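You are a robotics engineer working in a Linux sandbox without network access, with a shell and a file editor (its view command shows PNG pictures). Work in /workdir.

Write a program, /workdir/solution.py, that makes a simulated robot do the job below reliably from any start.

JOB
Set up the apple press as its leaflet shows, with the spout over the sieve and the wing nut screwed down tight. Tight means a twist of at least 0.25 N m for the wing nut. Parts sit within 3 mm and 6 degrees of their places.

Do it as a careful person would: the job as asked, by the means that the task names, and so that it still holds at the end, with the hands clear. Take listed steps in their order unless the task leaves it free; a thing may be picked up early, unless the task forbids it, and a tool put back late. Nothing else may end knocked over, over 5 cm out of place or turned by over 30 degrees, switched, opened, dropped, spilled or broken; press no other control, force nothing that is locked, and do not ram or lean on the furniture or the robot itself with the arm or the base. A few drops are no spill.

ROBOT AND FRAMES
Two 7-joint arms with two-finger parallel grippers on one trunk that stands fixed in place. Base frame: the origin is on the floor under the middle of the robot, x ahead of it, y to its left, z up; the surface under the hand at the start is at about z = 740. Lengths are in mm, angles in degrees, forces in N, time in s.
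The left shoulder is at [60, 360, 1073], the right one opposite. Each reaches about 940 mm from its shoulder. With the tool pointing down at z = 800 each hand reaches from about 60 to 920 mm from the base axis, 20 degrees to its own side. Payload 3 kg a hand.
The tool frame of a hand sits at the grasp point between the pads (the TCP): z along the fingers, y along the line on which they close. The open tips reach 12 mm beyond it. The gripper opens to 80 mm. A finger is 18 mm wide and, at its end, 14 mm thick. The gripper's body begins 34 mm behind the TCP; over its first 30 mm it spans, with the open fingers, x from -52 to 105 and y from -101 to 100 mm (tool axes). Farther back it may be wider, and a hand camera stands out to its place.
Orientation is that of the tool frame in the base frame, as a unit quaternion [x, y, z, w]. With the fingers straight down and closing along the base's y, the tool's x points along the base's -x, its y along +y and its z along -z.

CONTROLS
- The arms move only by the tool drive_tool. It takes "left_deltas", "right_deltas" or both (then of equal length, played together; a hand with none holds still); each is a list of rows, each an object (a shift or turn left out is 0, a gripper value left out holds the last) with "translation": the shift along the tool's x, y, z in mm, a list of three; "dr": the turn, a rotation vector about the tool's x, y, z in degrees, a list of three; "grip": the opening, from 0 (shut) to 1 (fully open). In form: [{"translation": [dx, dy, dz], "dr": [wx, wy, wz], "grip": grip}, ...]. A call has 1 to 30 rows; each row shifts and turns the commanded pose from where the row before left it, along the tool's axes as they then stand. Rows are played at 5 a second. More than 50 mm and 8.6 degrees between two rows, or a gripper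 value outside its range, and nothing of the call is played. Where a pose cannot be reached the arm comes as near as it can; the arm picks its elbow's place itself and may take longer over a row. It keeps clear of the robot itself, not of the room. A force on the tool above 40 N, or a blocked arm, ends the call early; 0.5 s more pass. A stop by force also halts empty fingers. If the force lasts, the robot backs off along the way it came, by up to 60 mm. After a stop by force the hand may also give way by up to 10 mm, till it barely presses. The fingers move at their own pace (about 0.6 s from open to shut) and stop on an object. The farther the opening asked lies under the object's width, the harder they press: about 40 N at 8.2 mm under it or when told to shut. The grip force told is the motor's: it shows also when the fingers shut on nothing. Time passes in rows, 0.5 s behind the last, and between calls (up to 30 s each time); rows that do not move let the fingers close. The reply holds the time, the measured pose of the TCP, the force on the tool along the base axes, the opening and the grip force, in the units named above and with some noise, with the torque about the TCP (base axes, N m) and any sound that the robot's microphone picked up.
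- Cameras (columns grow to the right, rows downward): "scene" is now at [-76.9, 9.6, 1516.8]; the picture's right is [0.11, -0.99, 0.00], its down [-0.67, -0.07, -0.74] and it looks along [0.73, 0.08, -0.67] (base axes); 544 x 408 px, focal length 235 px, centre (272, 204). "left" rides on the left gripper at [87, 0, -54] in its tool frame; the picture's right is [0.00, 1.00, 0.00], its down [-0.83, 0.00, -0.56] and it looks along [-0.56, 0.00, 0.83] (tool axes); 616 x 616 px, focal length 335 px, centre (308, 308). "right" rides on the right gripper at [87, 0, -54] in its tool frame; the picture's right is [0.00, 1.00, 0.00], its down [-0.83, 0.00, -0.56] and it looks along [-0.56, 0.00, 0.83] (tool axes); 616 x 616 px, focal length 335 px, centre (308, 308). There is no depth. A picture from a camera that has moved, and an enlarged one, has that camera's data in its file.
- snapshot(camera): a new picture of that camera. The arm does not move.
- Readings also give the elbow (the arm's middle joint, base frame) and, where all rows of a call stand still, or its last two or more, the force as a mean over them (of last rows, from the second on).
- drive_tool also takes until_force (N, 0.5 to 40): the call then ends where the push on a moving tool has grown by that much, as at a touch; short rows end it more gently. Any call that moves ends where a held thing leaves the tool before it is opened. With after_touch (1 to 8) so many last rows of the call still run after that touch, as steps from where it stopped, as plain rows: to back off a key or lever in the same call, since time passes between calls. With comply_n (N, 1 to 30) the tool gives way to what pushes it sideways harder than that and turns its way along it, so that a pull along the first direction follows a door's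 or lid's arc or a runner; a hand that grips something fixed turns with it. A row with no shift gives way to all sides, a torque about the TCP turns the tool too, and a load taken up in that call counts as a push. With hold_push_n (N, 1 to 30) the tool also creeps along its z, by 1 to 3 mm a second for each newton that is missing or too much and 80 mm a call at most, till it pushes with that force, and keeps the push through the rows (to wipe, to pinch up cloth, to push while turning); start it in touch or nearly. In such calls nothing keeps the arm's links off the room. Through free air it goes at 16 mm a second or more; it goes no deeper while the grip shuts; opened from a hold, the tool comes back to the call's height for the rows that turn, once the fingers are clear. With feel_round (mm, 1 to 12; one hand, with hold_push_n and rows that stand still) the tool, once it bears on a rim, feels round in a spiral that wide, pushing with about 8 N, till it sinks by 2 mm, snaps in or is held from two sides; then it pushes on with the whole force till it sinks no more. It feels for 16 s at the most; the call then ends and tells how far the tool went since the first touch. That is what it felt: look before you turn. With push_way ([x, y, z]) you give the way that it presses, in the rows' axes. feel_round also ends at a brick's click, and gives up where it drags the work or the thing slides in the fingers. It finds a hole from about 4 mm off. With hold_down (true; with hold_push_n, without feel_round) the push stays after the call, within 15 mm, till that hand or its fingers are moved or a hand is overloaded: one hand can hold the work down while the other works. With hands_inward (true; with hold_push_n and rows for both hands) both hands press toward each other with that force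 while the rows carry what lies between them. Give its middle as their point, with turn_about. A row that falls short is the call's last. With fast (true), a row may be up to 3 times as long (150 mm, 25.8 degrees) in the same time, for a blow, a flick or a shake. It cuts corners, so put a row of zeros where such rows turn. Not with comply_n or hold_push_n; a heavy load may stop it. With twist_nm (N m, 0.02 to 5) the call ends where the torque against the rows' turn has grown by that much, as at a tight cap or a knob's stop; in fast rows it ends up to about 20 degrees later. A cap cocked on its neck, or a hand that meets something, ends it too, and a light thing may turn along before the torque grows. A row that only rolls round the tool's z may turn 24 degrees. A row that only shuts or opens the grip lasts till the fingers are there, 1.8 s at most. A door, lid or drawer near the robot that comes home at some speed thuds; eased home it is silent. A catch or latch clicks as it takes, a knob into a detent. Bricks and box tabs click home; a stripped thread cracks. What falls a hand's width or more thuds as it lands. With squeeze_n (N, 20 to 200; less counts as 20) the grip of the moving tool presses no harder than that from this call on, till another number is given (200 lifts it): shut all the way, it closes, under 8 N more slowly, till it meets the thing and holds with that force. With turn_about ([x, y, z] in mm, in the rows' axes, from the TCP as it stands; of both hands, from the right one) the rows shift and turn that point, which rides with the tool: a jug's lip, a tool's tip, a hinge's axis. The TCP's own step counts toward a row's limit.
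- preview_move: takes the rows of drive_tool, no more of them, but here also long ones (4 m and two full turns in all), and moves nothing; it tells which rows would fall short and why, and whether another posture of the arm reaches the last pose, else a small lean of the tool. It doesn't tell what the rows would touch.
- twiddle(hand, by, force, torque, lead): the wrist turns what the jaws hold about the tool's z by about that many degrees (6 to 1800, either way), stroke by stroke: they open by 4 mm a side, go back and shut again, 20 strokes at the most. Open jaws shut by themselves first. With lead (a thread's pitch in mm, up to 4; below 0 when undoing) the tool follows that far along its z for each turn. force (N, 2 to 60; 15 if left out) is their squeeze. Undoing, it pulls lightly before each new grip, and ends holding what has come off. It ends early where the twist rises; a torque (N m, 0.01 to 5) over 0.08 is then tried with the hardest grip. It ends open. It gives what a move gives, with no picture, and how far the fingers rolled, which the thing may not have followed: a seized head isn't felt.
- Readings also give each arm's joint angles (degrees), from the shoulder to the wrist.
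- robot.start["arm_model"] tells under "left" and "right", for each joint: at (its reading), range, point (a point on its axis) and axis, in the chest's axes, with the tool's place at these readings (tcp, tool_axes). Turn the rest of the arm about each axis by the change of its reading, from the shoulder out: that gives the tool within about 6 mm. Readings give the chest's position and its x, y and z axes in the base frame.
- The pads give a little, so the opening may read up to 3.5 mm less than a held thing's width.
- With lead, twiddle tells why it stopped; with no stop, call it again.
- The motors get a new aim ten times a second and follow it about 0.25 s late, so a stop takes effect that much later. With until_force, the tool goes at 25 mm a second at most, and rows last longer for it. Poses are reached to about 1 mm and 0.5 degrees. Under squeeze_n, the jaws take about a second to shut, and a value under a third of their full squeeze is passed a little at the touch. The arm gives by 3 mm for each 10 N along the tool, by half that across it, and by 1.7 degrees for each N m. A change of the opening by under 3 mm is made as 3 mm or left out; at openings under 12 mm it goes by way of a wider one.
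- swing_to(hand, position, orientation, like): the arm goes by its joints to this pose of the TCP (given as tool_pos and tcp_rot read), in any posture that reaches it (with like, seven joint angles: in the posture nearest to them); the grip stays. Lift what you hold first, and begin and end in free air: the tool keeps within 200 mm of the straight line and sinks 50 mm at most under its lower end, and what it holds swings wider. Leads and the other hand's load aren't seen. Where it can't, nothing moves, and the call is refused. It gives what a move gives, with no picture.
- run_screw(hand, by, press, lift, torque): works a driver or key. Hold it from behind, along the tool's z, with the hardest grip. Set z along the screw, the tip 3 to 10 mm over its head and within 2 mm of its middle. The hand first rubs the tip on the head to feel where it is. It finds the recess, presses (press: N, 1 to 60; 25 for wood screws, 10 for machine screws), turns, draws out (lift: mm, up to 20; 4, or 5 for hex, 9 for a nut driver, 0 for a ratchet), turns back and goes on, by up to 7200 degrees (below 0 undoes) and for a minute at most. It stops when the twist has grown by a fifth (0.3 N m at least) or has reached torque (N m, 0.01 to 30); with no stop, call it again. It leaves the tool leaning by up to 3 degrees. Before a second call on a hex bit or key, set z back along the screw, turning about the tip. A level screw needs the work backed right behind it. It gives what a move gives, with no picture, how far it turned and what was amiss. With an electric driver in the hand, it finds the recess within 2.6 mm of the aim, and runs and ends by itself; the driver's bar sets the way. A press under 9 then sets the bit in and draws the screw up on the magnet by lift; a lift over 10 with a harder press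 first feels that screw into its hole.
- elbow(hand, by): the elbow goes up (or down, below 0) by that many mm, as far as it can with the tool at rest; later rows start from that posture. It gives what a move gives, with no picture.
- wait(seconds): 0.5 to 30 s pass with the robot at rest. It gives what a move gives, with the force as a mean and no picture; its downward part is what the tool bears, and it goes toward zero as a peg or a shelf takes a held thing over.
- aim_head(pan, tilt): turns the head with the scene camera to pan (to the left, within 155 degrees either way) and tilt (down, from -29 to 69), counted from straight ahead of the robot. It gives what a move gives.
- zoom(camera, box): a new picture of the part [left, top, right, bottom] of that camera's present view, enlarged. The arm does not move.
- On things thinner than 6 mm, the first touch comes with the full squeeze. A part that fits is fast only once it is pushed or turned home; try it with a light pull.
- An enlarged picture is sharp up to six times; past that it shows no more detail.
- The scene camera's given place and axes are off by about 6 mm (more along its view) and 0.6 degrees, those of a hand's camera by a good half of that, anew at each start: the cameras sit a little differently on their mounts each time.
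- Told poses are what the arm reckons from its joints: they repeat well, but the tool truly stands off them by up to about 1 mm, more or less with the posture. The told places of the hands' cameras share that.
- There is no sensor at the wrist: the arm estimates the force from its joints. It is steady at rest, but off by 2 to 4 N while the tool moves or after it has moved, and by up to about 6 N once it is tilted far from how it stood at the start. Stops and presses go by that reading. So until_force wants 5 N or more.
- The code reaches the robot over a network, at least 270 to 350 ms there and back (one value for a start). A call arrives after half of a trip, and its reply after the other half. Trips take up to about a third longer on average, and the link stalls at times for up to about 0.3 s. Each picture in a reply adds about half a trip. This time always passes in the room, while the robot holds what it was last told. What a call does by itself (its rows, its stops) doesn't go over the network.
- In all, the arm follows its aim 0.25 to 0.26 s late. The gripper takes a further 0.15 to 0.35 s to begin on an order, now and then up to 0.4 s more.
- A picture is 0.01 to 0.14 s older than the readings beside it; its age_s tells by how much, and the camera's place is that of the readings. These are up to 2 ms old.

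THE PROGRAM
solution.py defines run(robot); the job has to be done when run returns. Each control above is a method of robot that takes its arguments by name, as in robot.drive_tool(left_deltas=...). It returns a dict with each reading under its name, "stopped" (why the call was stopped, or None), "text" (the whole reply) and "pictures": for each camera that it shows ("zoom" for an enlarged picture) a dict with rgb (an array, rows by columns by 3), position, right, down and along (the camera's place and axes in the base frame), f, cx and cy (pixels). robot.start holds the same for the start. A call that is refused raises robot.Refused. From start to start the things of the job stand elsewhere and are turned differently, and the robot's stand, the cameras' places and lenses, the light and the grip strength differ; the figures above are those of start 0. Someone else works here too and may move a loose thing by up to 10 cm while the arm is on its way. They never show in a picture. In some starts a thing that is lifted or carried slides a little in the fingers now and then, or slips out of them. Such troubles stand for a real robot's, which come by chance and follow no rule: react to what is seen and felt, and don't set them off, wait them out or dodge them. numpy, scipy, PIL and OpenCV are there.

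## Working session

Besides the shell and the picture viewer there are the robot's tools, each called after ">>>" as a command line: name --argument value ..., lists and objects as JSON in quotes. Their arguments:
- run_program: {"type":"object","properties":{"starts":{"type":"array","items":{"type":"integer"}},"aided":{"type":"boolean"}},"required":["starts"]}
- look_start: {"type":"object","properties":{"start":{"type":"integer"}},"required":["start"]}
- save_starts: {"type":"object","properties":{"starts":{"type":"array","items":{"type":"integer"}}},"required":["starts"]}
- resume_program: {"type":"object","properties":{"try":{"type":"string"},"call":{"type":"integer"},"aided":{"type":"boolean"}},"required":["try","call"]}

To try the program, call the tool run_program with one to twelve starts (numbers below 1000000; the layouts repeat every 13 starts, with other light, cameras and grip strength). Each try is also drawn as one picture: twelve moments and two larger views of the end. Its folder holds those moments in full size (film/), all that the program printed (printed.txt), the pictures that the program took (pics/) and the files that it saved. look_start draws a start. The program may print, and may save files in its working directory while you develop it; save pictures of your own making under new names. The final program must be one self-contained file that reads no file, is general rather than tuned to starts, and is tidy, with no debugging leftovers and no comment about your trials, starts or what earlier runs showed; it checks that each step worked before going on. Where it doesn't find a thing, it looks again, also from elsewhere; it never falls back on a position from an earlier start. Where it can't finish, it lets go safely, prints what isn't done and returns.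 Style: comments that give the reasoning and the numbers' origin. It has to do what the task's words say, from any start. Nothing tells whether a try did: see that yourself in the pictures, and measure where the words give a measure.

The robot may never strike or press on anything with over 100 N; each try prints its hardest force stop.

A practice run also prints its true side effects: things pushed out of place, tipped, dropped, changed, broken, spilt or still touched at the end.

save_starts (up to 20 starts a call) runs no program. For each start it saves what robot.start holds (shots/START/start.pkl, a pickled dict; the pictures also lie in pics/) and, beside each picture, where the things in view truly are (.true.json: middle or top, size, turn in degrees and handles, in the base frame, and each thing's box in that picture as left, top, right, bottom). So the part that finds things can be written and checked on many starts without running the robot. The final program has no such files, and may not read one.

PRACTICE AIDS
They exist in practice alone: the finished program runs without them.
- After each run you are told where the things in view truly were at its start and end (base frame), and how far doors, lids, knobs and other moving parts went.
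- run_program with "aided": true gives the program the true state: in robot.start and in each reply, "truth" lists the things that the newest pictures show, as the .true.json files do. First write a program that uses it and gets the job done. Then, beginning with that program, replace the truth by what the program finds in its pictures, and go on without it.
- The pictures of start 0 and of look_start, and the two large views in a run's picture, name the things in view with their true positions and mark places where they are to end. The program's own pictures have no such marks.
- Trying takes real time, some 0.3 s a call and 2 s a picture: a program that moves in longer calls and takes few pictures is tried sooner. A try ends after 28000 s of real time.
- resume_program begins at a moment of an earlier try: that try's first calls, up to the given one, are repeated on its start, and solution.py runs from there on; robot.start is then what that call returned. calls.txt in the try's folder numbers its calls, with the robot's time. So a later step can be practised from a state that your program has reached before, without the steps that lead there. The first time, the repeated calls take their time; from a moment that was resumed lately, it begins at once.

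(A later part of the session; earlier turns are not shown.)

```bash
cd /workdir; sed -n 1,345p src/g_job.py
```

```text
# ======================================================================================
# The job, in three layers: moving and looking, planning, and handling.
# ======================================================================================
def aim(target, bearing, elevation, distance, flipped=False):
    """The tool's pose at which its camera looks at the target along this bearing, and down by this elevation.
    With the fingers straight down, the camera looks down by 55.8 degrees."""
    if flipped:
        T = turn((bearing + 180) * EZ) @ turn((180 - elevation - 55.8) * EY) @ DOWN
    else:
        T = turn(bearing * EZ) @ turn((elevation - 55.8) * EY) @ DOWN
    camera = T @ CAMERA
    return shift(*(np.array(target) - camera[:3, 2] * distance - camera[:3, 3])) @ T


def table_views(arm):
    """Two looks at the arm's half of the table from the robot's side, and two from straight above its far part."""
    s = arm.sign
    return [aim((700, s * 420, TABLE_Z), 0, 75, 450), aim((700, s * 120, TABLE_Z), -s * 15, 75, 450),
            aim((800, s * 100, TABLE_Z), s * 20, 90, 450, True), aim((830, s * 400, TABLE_Z), s * 20, 90, 450, True)]


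Shot = namedtuple("Shot", "picture tool opening")
Move = namedtuple("Move", "cost arm thing grasp source goal")  # source, goal: the part's pose before and after
NUT_SEAT = 247.2  # the plate's top above the table
TOUCH = 7.0  # N; the force reading wanders by up to 4
SEEN = 0.45  # a thing is there if this share of its edges is found


class Scene:
    """What is known of the table, and the moves that keep it known."""

    def __init__(self, robot):
        self.link = Link(robot)
        self.arms = [Arm(self.link, side) for side in ("left", "right")]
        self.things, self.built = [], []  # built: the parts in their places, in the order of the steps
        self.stand = self.top = None
        self.clutter = np.zeros((1, 3))

    def room(self, without=None, finished=False):
        """What is in the way; if asked, with the finished press."""
        poses = [(t.kind, t.pose) for t in self.things if t is not without and t.pose is not None]
        poses += [(step.kind, self.stand.pose @ step.place) for step in STEPS if finished]
        return Room(np.vstack([self.clutter] + [apply(T, kind.shape.skin) for kind, T in poses]))

    def known(self):
        return [(t.kind.shape, t.pose) for t in self.things if t.pose is not None]

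    def near(self, pose, without=None):
        """The things that may hide something at this pose."""
        return [(t.kind.shape, t.pose) for t in self.things
                if t is not without and t.pose is not None and norm(t.pose[:2, 3] - pose[:2, 3]) < 250]

    def loose(self):
        return [t for t in self.things if t is not self.stand and t not in self.built]

    def travel(self, arm, goal, opening=None):
        for other in self.arms:
            if other is not arm and norm(difference(other.home, other.pose)) > 10:
                self.follow_route(other, other.home)
        self.follow_route(arm, goal, opening)

    def follow_route(self, arm, goal, opening=None):
        load = apply(arm.grip, arm.held.kind.shape.skin[::4]) if arm.held else None
        way = find_route(arm, arm.pose, arm.reading("joint angles")[6], goal, max(opening or 0, arm.opening),
                         self.room(arm.held), load)
        if way is None:
            raise Trouble(f"the {arm.side} hand has no free way")
        stopped = arm.drive(way, opening=opening, rest=1)
        if stopped:
            raise Trouble(f"the {arm.side} hand was stopped on its way: {stopped}")
        if goal[2, 3] > TABLE_Z + TIP_Z:
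            arm.raise_elbow()
        if norm(difference(goal, arm.pose)) > 12:
            raise Trouble(f"the {arm.side} hand fell short")

    def shoot(self, arm, points=None):
        """A picture by the hand's camera, enlarged to these points if there are any."""
        if points is None:
            picture = self.link.call("snapshot", camera=arm.side)["pictures"][arm.side]
        else:
            lens = self.link.robot.start["pictures"][arm.side]
            local = apply(inv(arm.pose @ arm.mount), points)
            pixels = local[:, :2] / local[:, 2:] * lens["f"] + (lens["cx"], lens["cy"])
            size = len(lens["rgb"])
            side = int(np.clip(np.ptp(pixels, axis=0).max() + 40, size / 4, size))
            left, top = np.clip((pixels.min(0) + pixels.max(0) - side) / 2, 0, size - side).astype(int).tolist()
            picture = self.link.call("zoom", camera=arm.side, box=[left, top, left + side, top + side])["pictures"]["zoom"]
        camera = pose_of([picture["right"], picture["down"], picture["along"]], picture["position"])
        return Shot(picture, camera @ inv(CAMERA), arm.opening)

    @staticmethod
    def view_of(arm, shot):
        return hand_view(shot.picture, shift(*arm.offset) @ shot.tool, arm.mount, shot.opening)

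    def look(self, arm):
        return self.view_of(arm, self.shoot(arm))

    def visit(self, arm, poses, points=None):
        """Yields a shot from each of these poses that the hand can get to."""
        for pose in poses:
            try:
                self.travel(arm, pose)
            except Trouble:
                continue
            if points is not None:
                self.link.call("wait", seconds=0.5)  # an enlarged picture would show the arm still settling
            yield self.shoot(arm, points)

    def survey(self):
        """Finds the stand, calibrates both hand cameras on it, and finds the parts and what else is in the way."""
        for arm in self.arms:
            arm.drive([raised(arm.pose, arm.home[2, 3] - arm.pose[2, 3]), arm.home])
        shots = []
        for aside in (0, -70):
            for arm in self.arms:
                shots += [(arm, shot) for shot in self.visit(arm, shift(aside, aside * arm.sign) @ table_views(arm))]
            views = [self.view_of(*shot) for shot in shots]
            found = detect(STAND, views, table_map(views), [], 1, together=1, rise=5)
            if found:
                break
        else:
            raise Trouble("the stand was not found")
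        self.stand = Thing(STAND, flat_pose(*found[0][:2, 3], TABLE_Z, yaw_of(found[0])))
        self.things = [self.stand] + [Thing(kind) for kind in PARTS for _ in range(kind.count)]
        for arm in self.arms[::-1]:
            self.calibrate(arm, [shot for taker, shot in shots if taker is arm])
        views = [self.view_of(*shot) for shot in shots]
        self.top = table_map(views)
        for kind in PARTS:
            poses = detect(kind, views, self.within_reach(), self.known(), kind.count)
            for thing, pose in zip([t for t in self.things if t.kind is kind], poses):
                thing.pose = pose
        for thing in self.things:
            if thing.pose is None:
                self.search(thing)
        self.clutter = clutter(views, self.top, self.known())

    def calibrate(self, arm, wide_shots):
        """Looks at the stand from four sides.  A camera that is off its told place would see it move."""
        middle = apply(self.stand.pose, (-30, 0, 60))
        poses = [aim(middle, arm.sign * bearing, elevation, distance)
                 for bearing, elevation, distance in ((40, 70, 360), (-20, 56, 380), (-90, 60, 380), (-140, 80, 360))]
        shots, offsets = list(wide_shots), []
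        for shot in self.visit(arm, poses, self.stand.points):
            shots.append(shot)
            offsets.append(arm.pose[:3, 3] - shot.tool[:3, 3])
        arm.offset = np.mean(offsets or [arm.offset], 0)
        arm.mount, arm.stand, share = calibrate([(self.view_of(arm, shot), shift(*arm.offset) @ shot.tool)
                                                 for shot in shots], self.stand.pose)
        if share < 0.5:
            raise Trouble(f"the {arm.side} camera could not be calibrated")
        self.stand.pose = arm.stand

    def within_reach(self):
        """The cells of the table on which a part may lie: the arms reach 940."""
        far = np.min([norm(grid(*AREA) - arm.shoulder[:2]) for arm in self.arms], 0)
        return self.top & (far < 960).reshape(self.top.shape)

    def look_around(self, spot):
        """The nearer arm, and up to four of its views of a spot from different sides."""
        target = np.r_[spot[:2], TABLE_Z + (120 if norm(spot[:2] - self.stand.pose[:2, 3]) < 120 else 30)]
        arm = min(self.arms, key=lambda a: norm(a.shoulder - target))
        bearing = heading(target - arm.shoulder)
        sides = [(-65, 62), (0, 62), (65, 62), (0, 90), (35, 50), (-35, 50), (0, 45)]
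        poses = [aim(target, bearing + aside, elevation, 370, elevation == 90) for aside, elevation in sides]
        return arm, [self.view_of(arm, shot) for shot in itertools.islice(self.visit(arm, poses), 4)]

    def find_at(self, thing, spot, views):
        """Looks for a part in views of a spot: first as it was last seen, then nearly upright, then in any way."""
        last_seen, thing.pose = thing.pose, None
        known = self.known()
        pose, merit = (None, 0.0) if last_seen is None else settle(thing.kind, last_seen, views, known)
        for tilts in ((0, 22.5), np.arange(45, 181, 22.5)):
            if merit < 0.75:
                pose, merit = max((pose, merit), find_fallen(thing.kind, views, spot, known, tilts), key=lambda entry: entry[1])
        thing.pose = pose if merit > SEEN else last_seen
        return merit > SEEN

    def search(self, thing):
        """Looks for a part where it was last seen, then wherever its colour shows.  Returns the arm that saw it."""
        spots, tried = [] if thing.pose is None else [thing.middle], []
        last_seen, thing.pose = thing.pose, None  # it is no longer in the way there
        for wide in (False, True):
            if wide:
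                views = [self.view_of(arm, shot) for arm in self.arms for shot in self.visit(arm, table_views(arm))]
                spots = [apply(T, thing.kind.shape.middle) for T in
                         likely_places(thing.kind, views, self.within_reach(), self.known(), 3)] + [self.stand.middle]
            for spot in spots:
                if all(norm((spot - other)[:2]) > 60 for other in tried):
                    tried.append(spot)
                    arm, views = self.look_around(spot)
                    thing.pose = None if wide else last_seen
                    if len(views) > 1 and self.find_at(thing, spot, views):
                        return arm
                    thing.pose = None
        raise Trouble(f"a {thing.kind.name} was not found")


class Planner(Scene):
    """Chooses hands, grasps and moves.  A cost of 1 is about that of a strained posture or a narrow gap."""

    def __init__(self, robot):
        super().__init__(robot)
        self.mishaps = Counter()  # by arm and grasp

    def over_stand(self, thing):
        """Whether a loose part lies where the press is built."""
        local = apply(inv(self.stand.pose), thing.points)
        return ((local[:, 2] > 17) & ((norm(local[:, :2]) < 85) | (norm(local[:, :2] - (RING_X, 0)) < 45))).any()

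    def lift_for(self, thing):
        """How far a part has to go straight up: over the spindle's tip, if it lies on the press."""
        if norm((thing.middle - self.stand.pose[:3, 3])[:2]) > 70:
            return LOOK_HEIGHT
        return max(LOOK_HEIGHT, TABLE_Z + TIP_Z + 25 - thing.points[:, 2].min())

    def rate(self, arm, thing, grasps, poses, lift, room):
        """Moves that have the hand on a thing at the best of these poses, one for each grasp."""
        return [Move(cost + 0.4 * self.mishaps[arm, id(grasp)] ** 2, arm, thing, grasp, T, T)
                for grasp, cost, T in zip(grasps, *rate_grasps(arm, grasps, poses, lift, room))]

    def departures(self, arm, thing, table=GRASPS, finished=False):
        return self.rate(arm, thing, table[thing.kind.name], turns_of(thing.kind, thing.pose), self.lift_for(thing),
                         self.room(finished=finished))

    def arrivals(self, arm, thing, step, grasps):
        pose = raised(arm.stand @ step.place, step.drop)
        return self.rate(arm, thing, grasps, turns_of(thing.kind, pose), step.over - step.drop, self.room(thing))

    @staticmethod
    def joined(starts, ends):
        """The moves from each start to the end with the same grasp."""
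        return [a._replace(cost=a.cost + b.cost + a.grasp.cost, goal=b.goal) for a, b in zip(starts, ends)]

    @staticmethod
    def cheapest(moves):
        return min((m for m in moves if m and np.isfinite(m.cost)), key=lambda m: m.cost, default=None)

    @staticmethod
    def best_few(moves, number=5):
        return sorted((m for m in moves if np.isfinite(m.cost)), key=lambda m: m.cost + m.grasp.cost)[:number]

    def free_spots(self, thing, arms, elsewhere):
        """Places on the table with room for a thing, the handiest for these arms first."""
        radius = norm((thing.kind.shape.skin - thing.kind.shape.middle)[:, :2]).max()
        cells = grid(*AREA)
        air = cKDTree(self.room(None if elsewhere else thing, finished=True).points[:, :2]).query(cells)[0] - radius
        inside = ndimage.distance_transform_edt(np.pad(self.top, 1))[1:-1, 1:-1].ravel() * CELL - radius
        # A hand works best about 600 from its shoulder, and with air around the thing.
        cost = sum(np.abs(norm(cells - arm.shoulder[:2]) - 600) for arm in arms) + 3 * np.maximum(0, 70 - air)
        cost[(air < 14) | (inside < 15)] = np.inf
        spots = []
        while len(spots) < 4 and np.isfinite(cost.min()):
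            spots.append(cells[cost.argmin()])
            cost[norm(cells - spots[-1]) < 90] = np.inf
        return spots

    @staticmethod
    def landings(kind, attitude, spots):
        """The poses in which a thing, held in this attitude and turned about the vertical, touches the table at the spots."""
        down = shift(*-apply(attitude, kind.shape.middle)[:2], -apply(attitude, kind.shape.skin)[:, 2].min()) @ attitude
        return [flat_pose(*spot, TABLE_Z, yaw) @ down for spot in spots for yaw in range(0, 360, 30)]

    def plan_detour(self, starts, ends):
        """The cheapest move to a spot on the table from which the part can be brought to one of the ends."""
        moves = []
        for first, second in itertools.product(self.arms, self.arms):
            before, after = (self.best_few([m for m in some if m.arm is arm]) for some, arm in ((starts, first), (ends, second)))
            if not before or not after:
                continue
            thing = before[0].thing
            before, room = [m for m in before if m.thing is thing], self.room(thing)
            least = sum(m[0].cost + m[0].grasp.cost for m in (before, after))
            for pose in self.landings(thing.kind, thing.kind.rest, self.free_spots(thing, (first, second), False)):
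                if moves and self.cheapest(moves).cost < least + 1.0:
                    break
                there = self.cheapest(self.joined(before, self.rate(first, thing, [m.grasp for m in before], [pose], LOOK_HEIGHT, room)))
                on = there and self.cheapest(self.joined(
                    self.rate(second, thing, [m.grasp for m in after], turns_of(thing.kind, pose), LOOK_HEIGHT, room), after))
                if on:
                    moves.append(there._replace(cost=there.cost + on.cost))
        return self.cheapest(moves)

    def plan_landing(self, start):
        """The move on from this start to a free spot.  What the hand can't turn upright it sets down as near to that
        as it can: the thing then tips the rest of the way, or at least lies better for the next try."""
        arm, thing, kind = start.arm, start.thing, start.thing.kind
        spots, room = self.free_spots(thing, [arm], True), self.room(thing)
        closing = unit((start.source @ start.grasp.pose)[:3, 1] * (1, 1, 0))
        tipped = [turn(angle * axis) @ start.source for axis in (closing, np.cross(EZ, closing)) for angle in span(120, 10)]
        tipped = [T for T in tipped if lean_of(kind, T) < lean_of(kind, start.source) - 25]
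        for attitude in [kind.rest] + sorted(tipped, key=lambda T: lean_of(kind, T)) if spots else ():
            ends = self.rate(arm, thing, [start.grasp], self.landings(kind, attitude, spots), LOOK_HEIGHT, room)
            move = self.cheapest(self.joined([start], ends))
            if move:
                return move._replace(cost=move.cost + lean_of(kind, attitude) / 10)
        return None

    def plan_drag(self, thing):
        """The cheapest straight drag after which a hand can take the thing."""
        moves, room, finished = [], self.room(thing), self.room(thing, finished=True)
        points, grasps = thing.points[::5], GRASPS[thing.kind.name]
        for arm in self.arms if PRESSES[thing.kind.name] and lean_of(thing.kind, thing.pose) < 10 else ():
            starts = self.best_few(self.departures(arm, thing, PRESSES))
            for length, angle in itertools.product((50, 100, 150), span(75, 25)) if starts else ():
                pull = apply(turn(angle * EZ), unit((arm.shoulder - thing.middle) * (1, 1, 0)) * length)
                if min(room.tree.query(points + pull * part)[0].min() for part in np.linspace(0.1, 1, 10)) < 8:
                    continue
                move = next((m for m in starts if all(
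                    self.cheapest(self.rate(arm, thing, [m.grasp], [shift(*pull * part) @ m.source], LOOK_HEIGHT, room))
                    for part in (0.33, 0.67, 1))), None)
                if move:
                    goal = shift(*pull) @ move.source
                    after = min(m.cost + m.grasp.cost for m in self.rate(arm, thing, grasps, turns_of(thing.kind, goal), LOOK_HEIGHT, finished))
                    moves.append(move._replace(cost=move.cost + min(after, 20) + length / 100, goal=goal))
        return self.cheapest(moves)

    def plan_aside(self, thing):
        """The cheapest move of a thing to somewhere handier, by any means."""
        table = GRASPS if lean_of(thing.kind, thing.pose) < 10 else ALL_GRASPS
        starts = [m for arm in self.arms for m in self.best_few(self.departures(arm, thing, table), 16)]
        return self.cheapest(map(self.plan_landing, starts)) or self.plan_drag(thing)

    def plan_clearing(self, thing):
        """A move that takes a neighbour out of the way to a thing."""
        for other in sorted(self.loose(), key=lambda t: norm(t.middle - thing.middle))[1:5]:
            pose, other.pose = other.pose, None
            helps = self.plan_aside(thing)
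            other.pose = pose
            move = helps and self.plan_aside(other)
            if move:
                return move
        return None

    def plan_fetch(self):
        """An early move of a part that the hands could no longer get at past the finished press."""
        for thing in self.loose():
            far = min(norm((thing.middle - arm.shoulder)[:2]) for arm in self.arms) > 700
            if far and thing.kind is not PAN and not any(self.cheapest(self.departures(arm, thing, finished=True)) for arm in self.arms):
                move = self.plan_aside(thing)
                if move:
                    return move
        return None

    def plan_step(self, step):
```

```bash
cd /workdir; sed -n 345,660p src/g_job.py
```

```text
    def plan_step(self, step):
        """The next move toward this step, and whether it ends in the step's place."""
        things = [t for t in self.loose() if t.kind is step.kind]
        strays = sorted(filter(self.over_stand, self.loose()), key=lambda t: -t.points[:, 2].max())
        if len(strays) > 1 or strays and strays[0] not in things:
            return self.plan_aside(strays[0]), False
        fetch = self.plan_fetch() if step.kind is PAN and not strays else None
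        if fetch:
            return fetch, False
        things, starts, ends, direct = strays or things, [], [], []
        for arm in self.arms:
            arrivals = self.arrivals(arm, things[0], step, GRASPS[step.kind.name])
            ends += arrivals
            for thing in things:
                departures = self.departures(arm, thing)
                starts += departures
                direct += self.joined(departures, arrivals)
        move = self.cheapest(direct)
        detour = self.plan_detour(starts, ends) if not move or move.cost > 4 else None
        if move and not (detour and detour.cost + 1 < move.cost):
            return move, True
        return detour or self.cheapest(map(self.plan_aside, things)) or self.cheapest(map(self.plan_clearing, things)), False

    def plan(self, step):
        """Like plan_step, but with free ways to the part and on to its goal."""
        for _ in range(12):
            move, final = self.plan_step(step)
            if not move:
                break
            arm, thing, grasp = move.arm, move.thing, move.grasp
            start, opening = move.source @ grasp.pose, opening_for(grasp)
            end = raised(move.goal @ grasp.pose, step.over - step.drop if final else 45)
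            load, q7 = apply(inv(grasp.pose), thing.kind.shape.skin[::4]), arm.chain.postures(start[None])[0][0, 6]
            if (find_route(arm, arm.pose, arm.reading("joint angles")[6], raised(start, self.lift_for(thing)),
                           max(opening, arm.opening), self.room())
                    and (not grasp.width or find_route(arm, raised(start, 30), q7, end, opening, self.room(thing), load))):
                return move, final
            self.mishaps[arm, id(grasp)] += 8
        raise Trouble(f"no hand can get at a {step.kind.name}")


class Job(Planner):
    def __init__(self, robot):
        super().__init__(robot)
        self.move, self.tight = None, False

    def approach(self, move):
        """Looks at the thing from above its grasp, and goes down to 4 mm over the grasp, which it returns."""
        arm, thing, grasp = move.arm, move.thing, move.grasp
        height = self.lift_for(thing)
        self.travel(arm, raised(move.source @ grasp.pose, height), opening_for(grasp))
        pose, share = locate(thing.kind, move.source, [self.look(arm)], 6, 6, self.near(move.source, thing))
        if share < SEEN:
            raise Trouble(f"a {thing.kind.name} was not where it had been")
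        thing.pose, tool = pose, pose @ grasp.pose
        if arm.drive([raised(tool, height - 20), raised(tool, 4)], until_force=TOUCH):
            raise Trouble(f"the fingers met something on their way to a {thing.kind.name}")
        return tool

    def take(self, move):
        arm, thing, grasp = move.arm, move.thing, move.grasp
        lift = self.lift_for(thing) if self.over_stand(thing) else 30
        arm.drive([self.approach(move)], until_force=TOUCH)
        arm.drive([], opening=0, rest=1)
        arm.held, arm.grasp, arm.grip = thing, grasp, inv(arm.pose) @ thing.pose
        if arm.opening > grasp.width + 4 or not self.measure_grip(arm):
            self.let_go(arm, thing.pose, LOOK_HEIGHT * EZ)
            raise Trouble(f"the fingers did not close on a {thing.kind.name} as they should")
        if arm.drive([raised(arm.pose, lift)], until_force=2 * TOUCH):
            raise Trouble(f"a {thing.kind.name} is stuck")

    def measure_grip(self, arm):
        """Finds how the thing sits in the fingers: it may slide along the pads, and turn between them."""
        if not arm.holding:
            return False
        shape, shot = arm.held.kind.shape, self.shoot(arm)
        view, tool = self.view_of(arm, shot), shift(*arm.offset) @ shot.tool
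        others = self.near(tool, arm.held)
        turned = [tool @ turn(angle * EY) @ arm.grip for angle in span(21, 3)]
        slid = scan(shape, turned, grid(span(12, 1.5), [0], span(12, 1.5)) @ tool[:3, :3].T, [view], 1.0, others)
        stayed, slid = (fit(shape, T, [view], (2, 0.7, 2, 0.7, 3, 1.5), others, tool) for T in (tool @ arm.grip, slid))
        pose, share = slid if slid[1] > stayed[1] + 0.03 else stayed
        if share > SEEN:
            arm.grip, arm.held.pose = inv(tool) @ pose, pose
        return share > SEEN

    def put(self, arm, goal, step):
        """Brings the held thing to the goal, down to where the hand can let it go."""
        thing, name = arm.held, step.kind.name
        aside = 5.0 if step.kind in (BAG, BOARD) else 0.0  # their notches pass the spindle with more air

        def tool_at(height, aside=0.0):
            return raised(goal @ shift(y=aside), height) @ inv(arm.grip)

        def check_grip():
            if not self.measure_grip(arm):
                raise Trouble(f"a {name} is not seen in the fingers")
            held_as, end = arm.grasp._replace(pose=inv(arm.grip)), raised(goal, step.drop)
            if norm(difference(held_as.pose, arm.grasp.pose)) > 5 and not self.cheapest(
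                    self.rate(arm, thing, [held_as], [end], step.over - step.drop, self.room(thing))):
                raise Trouble(f"a {name} has slid too far in the fingers")

        self.travel(arm, tool_at(step.over, aside))
        check_grip()
        if arm.drive([tool_at(step.over, aside), tool_at(step.entry, aside), tool_at(step.entry)], until_force=TOUCH):
            raise Trouble(f"a {name} met something on its way down")
        for miss in np.vstack([(0, 0), arc(1.0, count=4), arc(2.0, 22, 382, 8)]):
            check_grip()
            arm.drive([shift(*miss) @ tool_at(step.entry)], rest=1)
            arm.drive([shift(*miss) @ tool_at(step.drop or -2.5)], until_force=TOUCH)
            height = (arm.pose @ arm.grip - goal)[2, 3]
            if height < step.drop + 1.5:
                return
            arm.drive([raised(arm.pose, step.entry - height)], speed=10, rest=1)
        raise Trouble(f"a {name} would not go in")

    @staticmethod
    def let_go(arm, pose, away):
        arm.held.pose, arm.held = pose, None
        arm.drive([], opening=min(max(opening_for(arm.grasp), arm.opening + 6), FULL_OPENING), rest=2)
        if arm.drive([shift(*away) @ arm.pose], until_force=TOUCH):
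            raise Trouble("the fingers caught on something")

    def lay_down(self, arm, pose):
        """Sets the held thing on the table, with the hand as planned: one that has slid settles as it is let go."""
        thing, tool = arm.held, pose @ arm.grasp.pose
        self.travel(arm, raised(tool, 45))
        self.measure_grip(arm)
        sunk = TABLE_Z - apply(tool @ arm.grip, thing.kind.shape.skin)[:, 2].min()
        arm.drive([raised(tool, sunk - 2.5)], until_force=TOUCH)
        self.let_go(arm, arm.pose @ arm.grip, LOOK_HEIGHT * EZ)
        self.see_resting(arm, thing, pose, 10)

    def drag(self, move):
        arm, thing = move.arm, move.thing
        if not arm.drive([raised(self.approach(move), -10)], until_force=TOUCH):
            raise Trouble(f"the fingers did not meet a {thing.kind.name}")
        pull = move.goal[:3, 3] - move.source[:3, 3]
        arm.drive([shift(*pull) @ arm.pose], speed=8, hold_push_n=6, push_way=(-arm.pose[2, :3]).tolist())
        thing.pose = shift(*pull) @ thing.pose
        arm.drive([raised(arm.pose, LOOK_HEIGHT)], speed=20, rest=1)
        self.see_resting(arm, thing, thing.pose, 25)

    def see_resting(self, arm, thing, pose, within):
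        """Finds a thing that was just left on the table at about this pose."""
        thing.pose, share = locate(thing.kind, pose, [self.look(arm)], within, 2 * within, self.near(pose, thing))
        if share < 0.6 or lean_of(thing.kind, pose) > 5:
            self.search(thing)

    @staticmethod
    def in_place(arm, pose, step):
        """The task allows 3 mm and 6 degrees; a little of that is left for the error of measuring."""
        miss, middle = inv(arm.stand @ step.place) @ pose, step.kind.shape.middle
        turned = wrap(yaw_of(miss), step.kind.period) if step.kind not in (BEAKER, SIEVE, CAGE, PLATE, NUT) else 0
        return norm(apply(miss, middle) - middle) < 2.6 and max(abs(turned), tilt_of(miss)) < 5.2

    def seems_in_place(self, arm, thing, step, views):
        pose, share = fit(thing.kind.shape, thing.pose, views, (2, 2, 0.7, 1, 1, 3), self.near(thing.pose, thing))
        return share > SEEN and self.in_place(arm, pose, step)

    def advance(self):
        """Does the next move."""
        self.move = None
        if len(self.built) == len(STEPS):
            self.screw()
            return
        step = STEPS[len(self.built)]
        move, final = self.plan(step)
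        self.move, arm, thing = move, move.arm, move.thing
        if not move.grasp.width:
            self.drag(move)
            return
        self.take(move)
        if not final:
            self.lay_down(arm, move.goal)
            return
        goal = raised(move.goal, -step.drop)
        self.put(arm, goal, step)
        # The nut is held from the side, with one finger under its wing: the hand leaves backward.
        self.let_go(arm, goal, -50 * arm.pose[:3, 2] if step.kind is NUT else (step.over - step.drop) * EZ)
        if not self.seems_in_place(arm, thing, step, [self.look(arm)]):
            raise Trouble(f"a {step.kind.name} does not seem to be in its place")
        self.built.append(thing)
        self.mishaps.clear()

    def recover(self):
        """After a trouble: empties the hands, and looks again at the part that was handled and at the press."""
        for arm in self.arms:
            thing = arm.held
            if thing and not arm.holding:
                thing.pose, arm.held = arm.pose @ arm.grip, None
            elif thing:
                move = self.plan_landing(Move(0.0, arm, thing, arm.grasp, arm.pose @ inv(arm.grasp.pose), None))
                if not move:
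                    raise Trouble(f"there is no room to put a {thing.kind.name} down")
                self.lay_down(arm, move.goal)
        for thing in self.loose():
            if thing.pose is None or self.move and thing is self.move.thing:
                arm, step = self.search(thing), STEPS[len(self.built)]
                if thing.kind is step.kind and self.in_place(arm, thing.pose, step):
                    self.built.append(thing)
                elif norm((thing.middle - self.stand.middle)[:2]) < 250:
                    self.inspect()

    def inspect(self):
        """Looks whether the parts that lie open on the press are still in their places.  One that is found
        elsewhere counts as loose again, and so do those of the later steps."""
        arm, views = self.look_around(self.stand.pose[:3, 3]) if self.built else (None, [])
        for k, (thing, step) in enumerate(zip(self.built, STEPS)):
            shown, whole = (sum(len(outline(thing.kind.shape, thing.pose, view, hiding)[0]) for view in views)
                            for hiding in (self.near(thing.pose, thing), ()))
            if shown > 0.5 * whole and not self.seems_in_place(arm, thing, step, views):
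                if self.find_at(thing, thing.middle, views) and not self.in_place(arm, thing.pose, step):
                    del self.built[k:]
                    return

    def screw(self):
        """Runs the nut down with the half-open fingers as a spanner on its wings."""
        nut = self.built[-1]
        seat = self.stand.pose[2, 3] + NUT_SEAT

        def tool_at(arm, yaw, height):
            return flat_pose(*arm.stand[:2, 3], nut.pose[2, 3] + height, yaw) @ DOWN

        options = [(arm.chain.postures(tool_at(arm, yaw, 62)[None])[1][0], arm, yaw)
                   for arm in self.arms for yaw in yaw_of(nut.pose) + np.array([0, 180])]
        _, arm, yaw = min(options, key=lambda option: option[0])
        self.travel(arm, tool_at(arm, yaw, 62), 42)
        for _ in range(20):  # 10 mm at a pitch of 1.75 make twelve half turns
            if arm.free_roll[1] > 180:
                arm.roll(-180)
            expected = tool_at(arm, yaw_of(arm.pose @ DOWN), 0) @ DOWN
            pose, share = locate(NUT, expected, [self.look(arm)], 0, 90, self.near(expected, nut), rise=1.5)
            if share < SEEN:
                raise Trouble("the nut is not seen on the spindle")
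            nut.pose = pose
            yaw = yaw_of(expected) + wrap(yaw_of(nut.pose) - yaw_of(expected), 180)
            if abs(yaw - yaw_of(expected)) > 15:
                arm.drive([tool_at(arm, yaw, 62)])
            if arm.drive([tool_at(arm, yaw_of(arm.pose @ DOWN), 26)], until_force=TOUCH):
                raise Trouble("the fingers met the nut's wings")
            near_seat = nut.pose[2, 3] < seat + 2
            tight = arm.roll(arm.free_roll[0], 8 if near_seat else 24, twist_nm=0.42) and self.feels_tight(arm)
            arm.roll(-45)  # back to the middle between the wings
            arm.drive([raised(arm.pose, 36)])
            if tight:
                if nut.pose[2, 3] > seat + 4:
                    raise Trouble("the nut binds above its seat")
                self.tight = True
                return
        raise Trouble("the nut does not get tight")

    @staticmethod
    def feels_tight(arm):
        """Turns on by small steps until the twist is plain at rest.  Its reading wanders by 0.2 N m."""
        for _ in range(8):
            arm.roll(2, rest=1)
            if arm.reading("ft_torque")[2] > 0.55:
                return True
        return False

    def assemble(self):
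        """Moves on until the nut is tight.  Gives up when the same trouble comes a fifth time at one step."""
        troubles, shaken = Counter(), False
        for _ in range(4 * len(STEPS)):
            try:
                if shaken:
                    self.recover()
                shaken = False
                self.advance()
            except Trouble as trouble:
                shaken = True
                troubles[len(self.built), str(trouble)] += 1
                if max(troubles.values()) == 5:
                    raise
                print(f"Looking again: {trouble}.")
                if self.move:
                    self.mishaps[self.move.arm, id(self.move.grasp)] += 1
            if self.tight:
                return
        raise Trouble("too many moves were needed")

    def withdraw(self):
        """Leaves the hands empty and clear.  What is still held is lowered until it rests, and let go there."""
        for arm in sorted(self.arms, key=lambda a: not a.held):
            try:
                if arm.held and arm.holding:
                    arm.drive([raised(arm.pose, TABLE_Z - arm.pose[2, 3])], until_force=TOUCH)
                    self.let_go(arm, arm.pose @ arm.grip, LOOK_HEIGHT * EZ)
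                arm.held = None
                self.follow_route(arm, arm.home)
            except Trouble as trouble:
                print(f"While withdrawing: {trouble}.")


def run(robot):
    job = Job(robot)
    try:
        job.survey()
        job.assemble()
        print("The press is set up and the nut is tight.")
    except Trouble as trouble:
        undone = [f"placing a {step.kind.name}" for step in STEPS[len(job.built):]] + ["tightening the nut"]
        print(f"Giving up: {trouble}. Not done: {', '.join(undone)}.")
    job.withdraw()
```

```bash
cd /workdir; for f in build.py common.py kin.py x_log.py x_run.py off.py p.py mk.sh lg.py x_survey.py; do echo "=== $f"; cat dev/$f; done; ls runs runs/021*
```

```text
=== build.py
import sys,glob
def source(names=None):
    fs=sorted(glob.glob('/workdir/src/*.py'))
    if names: fs=[f for f in fs if f.split('/')[-1][0] in names]
    return ''.join(open(f).read() for f in fs)
if __name__=='__main__':
    s=source()
    for t in sys.argv[1:]: s+='\n'+open(t).read()
    open('/workdir/solution.py','w').write(s.rstrip()+'\n')
=== common.py
import sys; sys.path.insert(0,'/workdir/dev')
from build import source
exec(compile(source(),'src','exec'))
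import pickle,glob,json,time
from PIL import Image
np.set_printoptions(precision=2,suppress=True,linewidth=170)
def tile(L,out='/tmp/m.png',cols=3,size=None):
    if size: L=[cv2.resize(np.ascontiguousarray(i),(size,size*i.shape[0]//i.shape[1]),interpolation=cv2.INTER_AREA) for i in L]
    cols=min(cols,len(L)); h=max(i.shape[0] for i in L); w=max(i.shape[1] for i in L)
    W=np.zeros((h*((len(L)+cols-1)//cols),w*cols,3),np.uint8)
    for k,i in enumerate(L): W[h*(k//cols):h*(k//cols)+i.shape[0],w*(k%cols):w*(k%cols)+i.shape[1]]=i
    Image.fromarray(W).save(out)
def toolpose(r,h): return pose_of(Rotation.from_quat(r[h+'_tcp_rot']).as_matrix().T,r[h+'_tool_pos'])
NAMES={'press stand':'stand','juice beaker':'beaker','juice sieve':'sieve','drip pan':'pan','slatted cage':'cage','apple pulp bag':'bag','half-moon board':'board','pressing block':'block','pressure plate':'plate','wing nut':'nut'}
def true_poses(truth):
    out=[]
    for t in truth:
        n=NAMES.get(t['name']); 
        if not n: continue
        x,y,_=t['centre']; yaw=t['yaw']; z=t['foot_top_z'][0]
        T={'stand':flat_pose(x,y,z,yaw+90)@shift(30),'pan':flat_pose(x,y,z,yaw-90)@shift(-10.5),'bag':flat_pose(x,y,z,yaw)@shift(0,-27),'board':flat_pose(x,y,z,yaw)@shift(0,-27.3),
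           'nut':flat_pose(x,y,z+15,yaw-180)@turn(-90*EX)@shift(0,0,-20)}.get(n,flat_pose(x,y,z,yaw))
        out.append((n,T))
    return out
SURVEYS=sorted(glob.glob('/workdir/runs/01[12]_start*/survey.pkl'))
def draw(view,things,rgb,scale=1):
    im=cv2.resize(np.ascontiguousarray(rgb),None,fx=scale,fy=scale,interpolation=cv2.INTER_CUBIC)
    for sh,T in things:
        P,n,w,d=outline(sh,T,view,[t for t in things if t[1] is not T])
        for p,ww in zip((view.project(P)+.5)*scale-.5,w): cv2.circle(im,tuple((p*16).astype(int)),14,(0,255,255) if ww==1 else (255,0,255),-1,cv2.LINE_AA,4)
    return im[::-1,::-1]
def told_tool(p): return pose_of([p['right'],p['down'],p['along']],p['position'])@inv(CAMERA)
KINDS=dict(stand=STAND,pan=PAN,cage=CAGE,bag=BAG,board=BOARD,block=BLOCK,plate=PLATE,nut=NUT,sieve=SIEVE,beaker=BEAKER)
def perr(kind,T,tp):
    d=min((difference(T,X) for n,X in tp if KINDS[n] is kind),key=lambda d:norm(d[:3])); 
    return np.r_[d[:2],wrap(d[5],kind.period) if kind.period else 0]
=== kin.py
# kinematic dry run of the planner: kin.py first last [random]
exec(open('/workdir/dev/common.py').read())
class Mock:
    def __init__(s,start): s.start=start; s.job=None; s.rows=0
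    def arm(s,k): return [a for a in s.job.arms if a.side+'_deltas' in k][0]
    def drive_tool(s,**k):
        a=s.arm(k); T=a.pose; q7=a.reading('joint angles')[6]; o=a.opening; P=[]
        for r in k[a.side+'_deltas']:
            T=T@shift(*r.get('translation',(0,0,0)))@turn(np.array(r.get('dr',(0,0,0)),float)); P.append(T); o=r['grip']*80 if 'grip' in r else o; s.rows+=1
        if o==0 and s.job.move: o=s.job.move.grasp.width
        q,st=a.chain.postures(np.array(P)); q[:,6]=np.unwrap(np.r_[q7,q[:,6]],period=360)[1:]
        stop='touch' if s.job.move and not s.job.move.grasp.width and 'until_force' in k and len(P)==1 else None
        return {a.side+'_tool_pos':T[:3,3],a.side+'_tcp_rot':Rotation.from_matrix(T[:3,:3]).as_quat(),a.side+'_opening':o,a.side+'_joint angles':q[-1],'stopped':stop}
Arm.raise_elbow=lambda s:None
def locate(kind,T,*a,**k): return T,1.0
class Dry(Job):
    def look(s,arm): return None
    def measure_grip(s,arm): return True
    def seems_in_place(s,*a): return True
    def search(s,thing):
        l=lean_of(thing.kind,thing.pose)
        if 1<l<50:
            m=thing.middle; thing.pose=s.landings(thing.kind,thing.kind.rest,[m[:2]])[0]
        return s.arms[0]
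    def inspect(s): pass
    def screw(s): s.tight=True
    def plan(s,step):
        t=time.time(); m,final=super().plan(step); t=time.time()-t
        if len(s.out)>14: raise KeyboardInterrupt
        if any(v>7 for v in s.mishaps.values()): s.out.append('noroute%d'%sum(v>7 for v in s.mishaps.values()))
        if m and (not final or m.cost>4): s.out.append(f"{'' if final else 'aside-' if m.grasp.width else 'drag-'}{m.thing.kind.name.split()[-1]}@{len(s.built)}:{m.arm.side[0]}{m.cost:.1f}/{m.grasp.cost:.1f}"+(f"({t:.0f}s)" if t>6 else ''))
        return m,final
def make(n,random=False):
    f=SURVEYS[n%13]; truth,log,start=pickle.load(open(f,'rb')); robot=Mock(start); job=Dry(robot); robot.job=job; job.out=[]
    job.top,job.clutter=pickle.load(open(f[:-4]+'_clutter.pkl','rb'))
    tp=true_poses(truth); job.things=[Thing(KINDS[k],T) for k,T in sorted(tp,key=lambda e:e[0]!='stand')]; job.stand=job.things[0]
    job.layout=int(f.split('start')[1].split('/')[0])%13
    for a in job.arms: a.stand=job.stand.pose; a.drive([a.home])
    if random:
        rng=np.random.default_rng(n); inside=ndimage.distance_transform_edt(np.pad(job.top,1))[1:-1,1:-1]*CELL
        for t in job.things[1:]*2:
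            tree=cKDTree(job.room(t).points[:,:2]); c=t.middle; old=t.pose
            for _ in range(60):
                t.pose=shift(*c[:2]+rng.uniform(-130,130,2))@turn(rng.uniform(0,360)*EZ)@shift(*-c[:2])@old; p=t.points[::7,:2]
                ij=np.clip(((p-(AREA[0][0],AREA[1][0]))/CELL).astype(int),0,np.array(inside.shape)-1)
                far=780 if t.kind in(BEAKER,SIEVE,PLATE) else 900
                if tree.query(p)[0].min()>28 and inside[tuple(ij.T)].min()>15 and min(norm((t.middle-a.shoulder)[:2]) for a in job.arms)<far and t.middle[0]>490: break
            else: t.pose=old
    return job
if __name__=='__main__':
    import builtins
    for n in range(int(sys.argv[1]),int(sys.argv[2])):
        job=make(n,len(sys.argv)>3); t=time.time(); msgs=Counter(); print=lambda s:msgs.update([f"{len(job.built)}{s[14:]}"])
        try: job.assemble(); res='ok'
        except (Trouble,KeyboardInterrupt) as e:
            res='FAIL '+' '.join(f"{t.middle[:2].round()} d{min(norm((t.middle-a.shoulder)[:2]) for a in job.arms):.0f} r{wrap(yaw_of(t.pose)-heading(t.middle-min(job.arms,key=lambda a:norm(t.middle-a.shoulder)).shoulder)):.0f}" for t in job.loose() if t.kind is STEPS[len(job.built)].kind)
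        builtins.print(n,f'L{job.layout}',res,f"{time.time()-t:.0f}s rows {job.link.robot.rows}",*job.out[:9],dict(msgs) or '',flush=True)
=== x_log.py
import re,pickle,time,os,traceback
np.set_printoptions(precision=2,suppress=True,linewidth=200)
LOG=open('log.txt','w'); NCALL=[0]; JOB=[None]; os.makedirs('fits',exist_ok=True)
def log(*a): print(*a,file=LOG,flush=True)
_call=Link.call
def call(self,control,**k):
    r=_call(self,control,**k); NCALL[0]+=1
    side='left' if ('left_deltas' in k or 'left' in (k.get('camera'),k.get('hand'))) else 'right'
    for p in r.get('pictures',{}).values(): p['_n']=NCALL[0]
    if control in('snapshot','zoom'): log(f"{NCALL[0]:4d} {control} {side} {k.get('box','')}"); return r
    o={a:b for a,b in k.items() if not a.endswith('deltas')}; R=self.readings
    log(f"{NCALL[0]:4d} t={R['clock']:.0f} {control[:5]} {side[0]} n={len(k.get(side+'_deltas',[]))} {o or ''} p={R[side+'_tool_pos']} F={R[side+'_wrist_force']} M={R[side+'_ft_torque']} o={R[side+'_opening']} g={R[side+'_grasp_force']} q7={R[side+'_joint angles'][6]}",'STOP '+r['stopped'][:70] if r.get('stopped') else '',['sound '+l for l in r['text'].split('\n') if re.search('sound|thud|heard|click|crack',l)] or '')
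    return r
Link.call=call
ALLK={k.name:k for k in (STAND,)+PARTS}
_fit=fit
def fit(shape,T,views,spread,others=(),frame=None,**k):
    X,share=_fit(shape,T,views,spread,others,frame,**k)
    name=[n for n,kk in ALLK.items() if kk.shape is shape]; name=name[0].split()[-1] if name else 'x'
    if len(views)==1:
        F=SAME if frame is None else frame; d=difference(X,T); d=np.r_[d[:3]@F[:3,:3],d[3:]@F[:3,:3]]
        log(f"     fit {name} share={share:.2f} d={d} at={X[:3,3]} yaw={yaw_of(X):.1f} tilt={tilt_of(X):.1f}")
        v=views[0]; im=np.clip(v.rgb-25,0,255).astype(np.uint8).copy()
        P,n,w,dr=outline(shape,X,v,others)
        for p,ww in zip(v.project(P),w): cv2.circle(im,tuple((p*16).astype(int)),12,(0,255,255) if ww==1 else (255,0,255),-1,cv2.LINE_AA,4)
        tag=f'fits/{NCALL[0]:04d}_{name}'; tag+='b' if os.path.exists(tag+'.jpg') else ''
        if NCALL[0]>43:
            cv2.imwrite(tag+'.jpg',im[::-1,::-1,::-1])
            pickle.dump(dict(pose=v.pose,f=v.f,centre=v.centre,free=np.packbits(v.free),X=X,T=T,frame=frame,share=share,others=[([n for n,kk in ALLK.items() if kk.shape is sh][0],P) for sh,P in others],pic=getattr(v,'pic',None)),open(tag+'.pkl','wb'))
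    return X,share
def save_state(job):
    st=dict(things=[(t.kind.name,t.pose,t.placed) for t in job.things],top=job.top,clutter=job.clutter,
        arms=[(a.mount,a.offset,a.stand,job.things.index(a.held) if a.held else None,a.grasp and tuple(a.grasp),a.grip) for a in job.arms],
        start=job.link.robot.start if False else START[0],readings={k:v for k,v in job.link.readings.items() if k not in('pictures','truth')},n=NCALL[0])
    pickle.dump(st,open(f'state_{NCALL[0]}.pkl','wb')); log('STATE',NCALL[0])
START=[None]
class Shim:
    def __init__(s,robot,start): s._r=robot; s.start=start
    def __getattr__(s,n): return getattr(s._r,n)
def load_state(robot,path):
    st=pickle.load(open(path,'rb')); START[0]=st['start']; NCALL[0]=st['n']
    job=Job(Shim(robot,st['start'])); job.link.readings.update(st['readings']); job.link.readings.update({k:v for k,v in robot.start.items() if k!='pictures'})
    for n,T,p in st['things']:
        job.things.append(Thing(ALLK[n],T)); job.things[-1].placed=p
    job.stand=job.things[0]; job.top,job.clutter=st['top'],st['clutter']
    for a,(m,o,s,h,g,gr) in zip(job.arms,st['arms']):
        a.mount,a.offset,a.stand,a.grip=m,o,s,gr; a.held=None if h is None else job.things[h]; a.grasp=g and Grasp(*g)
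    return job
def wrap_method(name,before=None):
    f=getattr(Job,name)
    def g(self,*a,**k):
        if START[0] is None:
            START[0]=dict(self.link.robot.start); START[0]['pictures']={c:{**p,'rgb':np.zeros(p['rgb'].shape[:2]+(0,),np.uint8)} for c,p in START[0]['pictures'].items()}
        if before: before(self,*a,**k)
        try: return f(self,*a,**k)
        except Trouble as e:
            if not hasattr(e,'seen'): e.seen=1; log('TROUBLE',name,e)
            raise
    setattr(Job,name,g)
def gidx(m):
    for L in (GRASPS,PRESSES):
        for i,g in enumerate(L[m.thing.kind.name]):
            if g is m.grasp: return i
def lm(tag): return lambda s,m,*a,**k: log(f"== {tag} {m.thing.kind.name} {m.arm.side} g{gidx(m)} cost={m.cost:.1f} from {m.source[:3,3]} yaw {yaw_of(m.source):.0f} to {m.goal[:3,3]} yaw {yaw_of(m.goal):.0f} cpu={time.process_time():.0f}")
wrap_method('advance',lambda s,*a: save_state(s))
wrap_method('take',lm('take')); wrap_method('drag',lm('drag'))
wrap_method('put',lambda s,arm,goal,*a: (save_state(s),log('== put',goal[:3,3],round(yaw_of(goal),1))))
wrap_method('survey'); wrap_method('search',lambda s,t,*a: log('== search',t.kind.name))
_calibrate=calibrate
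def calibrate(*a):
    r=_calibrate(*a); log('calib',difference(r[0],CAMERA),r[1][:3,3],yaw_of(r[1]),r[2]); return r

_drive=Arm.drive
def drive(self,poses,*a,**k):
    r=_drive(self,poses,*a,**k)
    if len(poses) and not r: log('     err',difference(self.pose,poses[-1]).round(1))
    return r
Arm.drive=drive

NPIC={}
_vi=View.__init__
def vi(self,picture,*a,**k):
    _vi(self,picture,*a,**k); self.pic=picture.get('_n')
View.__init__=vi
wrap_method('screw',lambda s: (save_state(s),log('== screw')))
wrap_method('recover'); wrap_method('let_go'); wrap_method('lay_down',lambda s,*a: log('== lay_down'))
=== x_run.py
RESUME=None
_run=run
def run(robot):
    try:
        if RESUME:
            job=load_state(robot,RESUME); done=sum(t.placed for t in job.things)-1
            for step in STEPS:
                for place in step.places:
                    done-=1
                    if done<0: job.persist(job.advance,step,place)
            job.persist(job.screw); job.withdraw()
        else: _run(robot)
    except Exception:
        log(traceback.format_exc()); print(traceback.format_exc()[-300:])
    log('== end cpu',round(time.process_time()))
=== off.py
exec(open('/workdir/dev/common.py').read())
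import os
os.makedirs('/tmp/off',exist_ok=True); os.chdir('/tmp/off')
exec(open('/workdir/dev/x_log.py').read())
class Fake: start={}
def offline(run,n):
    return load_state(Fake(),glob.glob(f'/workdir/runs/{run}*/state_{n}.pkl')[0])
=== p.py
import re
def sub(f,a,b,n=1):
    s=open(f).read(); assert s.count(a)>=1,(f,a); assert n==0 or s.count(a)==n,(f,a,s.count(a)); open(f,'w').write(s.replace(a,b))
def between(f,a,b,new):
    s=open(f).read(); i=s.index(a); j=s.index(b,i) if b else len(s); open(f,'w').write(s[:i]+new+s[j:])
=== mk.sh
#!/bin/bash
# mk.sh tail [run call]
cd /workdir; cp dev/$1.py /tmp/tail.py
if [ -n "$2" ]; then f=$(ls /workdir/runs/$2*/state_$3.pkl); sed -i "s#^RESUME=None#RESUME='$f'#" /tmp/tail.py; fi
python3 dev/build.py dev/x_log.py /tmp/tail.py && python3 -m pyflakes solution.py 2>/dev/null | grep -v redefinition; python3 -c "import ast;ast.parse(open('solution.py').read())"
=== lg.py
import sys,re,glob
# usage: lg.py folder [from] [to] [level]   level 0: events only, 1: + fits and stops, 2: all
d=glob.glob(f'/workdir/runs/{sys.argv[1]}*/log.txt')
a,b,lv=([int(x) for x in sys.argv[2:]]+[0,99999,0][len(sys.argv)-2:])
for f in sorted(d):
    n=0; print('#',f.split('/')[-2])
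    for l in open(f):
        m=re.match(r' *(\d+) ',l)
        if m: n=int(m[1])
        if not a<=n<=b: continue
        l=l.rstrip()
        if re.match(r'(stand|drip|cage|pulp|half|block|pressure|wing|sieve|beaker|STATE)',l): continue
        if m:
            if 'snapshot' in l or 'zoom' in l: continue
            if lv<2 and not (lv==1 and ('STOP' in l or 'sound' in l)): continue
            if lv<3: l=re.sub(r'M=\[[^]]*\] | q7=\S+| g=\S+','',l)
            l=re.sub(r'STOP stopped in row (\d+) \(\w+ hand\):(.{0,22}).*? *(\{|$)',r'STOP\1\2 \3',l).replace("{'until_force': 7.0}",'u').replace('drive ','')
        elif l.startswith('     err'):
            if lv<2: continue
        elif l.startswith('     fit'):
            if lv<1 and float(re.search(r'share=(\S+)',l)[1])>0.55: continue
            if n<44: continue
            l=f'{n:4d}'+l[4:]
        elif l.startswith(('==','TROUBLE','!!')): l=f'{n} '+l
        print(re.sub(r'  +',' ',l).replace(', ',',')[:230])
=== x_survey.py
import pickle
def aim(target,head,elev,dist,flip=False):
    R=turn(head*EZ)@(turn((elev-55.8)*EY)@DOWN if not flip else turn(180*EZ)@turn((180-elev-55.8)*EY)@DOWN)
    cam=R@CAMERA
    return shift(*(np.array(target)-cam[:3,2]*dist-cam[:3,3]))@R
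def run(robot):
    link=Link(robot); arms=[Arm(link,s) for s in ('left','right')]
    truth=robot.start['truth']; log=[]
    st=[t for t in truth if t['name']=='press stand'][0]['centre']
    def go(a,T,tag,pic=True):
        P=a.pose; d=difference(T,P); 
        # unwind through the middle of the last joint's range
        y0,y1=[a.sign*yaw_of(X@inv(DOWN)) for X in (P,T)]
        y0,y1=[wrap(y+60)-60 for y in (y0,y1)]
        tw=a.sign*(y1-y0); R1=turn(-tw*EZ)@T; dr=rotvec_of(R1@inv(P)); way=[]
        for k in np.linspace(0,1,int(max(abs(tw)/7.5,norm(d[:3])/44,norm(dr)/3))+2)[1:]:
            X=turn(k*tw*EZ)@turn(k*dr)@P; X[:3,3]=P[:3,3]+k*d[:3]; way.append(X)
        q0=a.reading('joint angles')
        s=a.drive(way,speed=49,spin=8.5,rest=2)
        if s: print(tag,s)
        r={k:v for k,v in link.readings.items() if k not in('pictures','truth','arm_model')}
        p=link.call('snapshot',camera=a.side)['pictures'][a.side] if pic else None
        log.append(dict(side=a.side,tag=tag,pic=p,r=r,T=T,way=way,q0=q0))
    for a in arms: a.drive([shift(0,0,1110-a.pose[2,3])@a.pose])
    for a in arms: go(a,flat_pose(450,a.sign*400,1110,0)@DOWN,'home',False)
    for a in arms:
        g=a.sign
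        for box in ([90,400,200,510],[416,400,526,510]):
            log.append(dict(side=a.side,tag='finger',pic=link.call('zoom',camera=a.side,box=box)['pictures']['zoom'],r={k:v for k,v in link.readings.items() if k not in('pictures','truth','arm_model')}))
        go(a,aim((700,g*420,740),0,75,450),'survey')
        go(a,aim((700,g*120,740),-g*15,75,450),'survey')
        c=np.array([st[0],st[1],800.])
        go(a,aim(c,g*40,70,360),'stand')
        go(a,aim(c,-g*20,56,380),'stand')
        go(a,aim(c,-g*90,60,380),'stand')
        go(a,aim(c,-g*140,80,360),'stand')
        go(a,aim((800,g*100,740),g*20,90,450,True),'survey')
        go(a,aim((830,g*400,740),g*20,90,450,True),'survey')
        go(a,flat_pose(450,a.sign*400,1110,0)@DOWN,'home',False)
    pickle.dump((truth,log,{k:v for k,v in robot.start.items() if k!='pictures'}),open('survey.pkl','wb'))
    print(link.readings['clock'])
runs:
002_start0
003_start3
004_start0
005_start0
006_start0
007_start0
009_start0
009_start1
009_start2
009_start3
010_start0
011_start0
011_start1
011_start3
012_start10
012_start12
012_start15
012_start20
012_start22
012_start24
012_start31
012_start4
012_start6
012_start8
013_start2
014_start2
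015_start2
016_start2
017_start2
018_start2
019_start2
020_start2
021_start0
021_start1
021_start3
021_start5

runs/021_start0:
calls.txt
film
film.png
fits
log.txt
pics
printed.txt
solution.py
state_104.pkl
state_114.pkl
state_122.pkl
state_132.pkl
state_140.pkl
state_149.pkl
state_156.pkl
state_165.pkl
state_173.pkl
state_182.pkl
state_189.pkl
state_198.pkl
state_206.pkl
state_216.pkl
state_224.pkl
state_234.pkl
state_242.pkl
state_251.pkl
state_256.pkl
state_263.pkl
state_270.pkl
state_279.pkl
state_48.pkl
state_56.pkl
state_65.pkl
state_73.pkl
state_82.pkl
state_89.pkl
state_97.pkl

runs/021_start1:
calls.txt
film
film.png
fits
log.txt
pics
printed.txt
solution.py
state_117.pkl
state_139.pkl
state_161.pkl
state_183.pkl
state_205.pkl
state_227.pkl
state_249.pkl
state_271.pkl
state_44.pkl
state_51.pkl
state_73.pkl
state_95.pkl

runs/021_start3:
calls.txt
film
film.png
fits
log.txt
pics
printed.txt
solution.py
state_100.pkl
state_109.pkl
state_116.pkl
state_125.pkl
state_44.pkl
state_51.pkl
state_60.pkl
state_67.pkl
state_76.pkl
state_83.pkl
state_93.pkl

runs/021_start5:
calls.txt
film
film.png
fits
log.txt
pics
printed.txt
solution.py
state_100.pkl
state_109.pkl
state_117.pkl
state_126.pkl
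state_133.pkl
state_142.pkl
state_150.pkl
state_159.pkl
state_166.pkl
state_175.pkl
state_183.pkl
state_192.pkl
state_200.pkl
state_209.pkl
state_216.pkl
state_225.pkl
state_232.pkl
state_237.pkl
state_244.pkl
state_253.pkl
state_260.pkl
state_269.pkl
state_276.pkl
state_285.pkl
state_293.pkl
state_301.pkl
state_308.pkl
state_345.pkl
state_44.pkl
state_51.pkl
state_60.pkl
state_67.pkl
state_76.pkl
state_83.pkl
state_92.pkl
```

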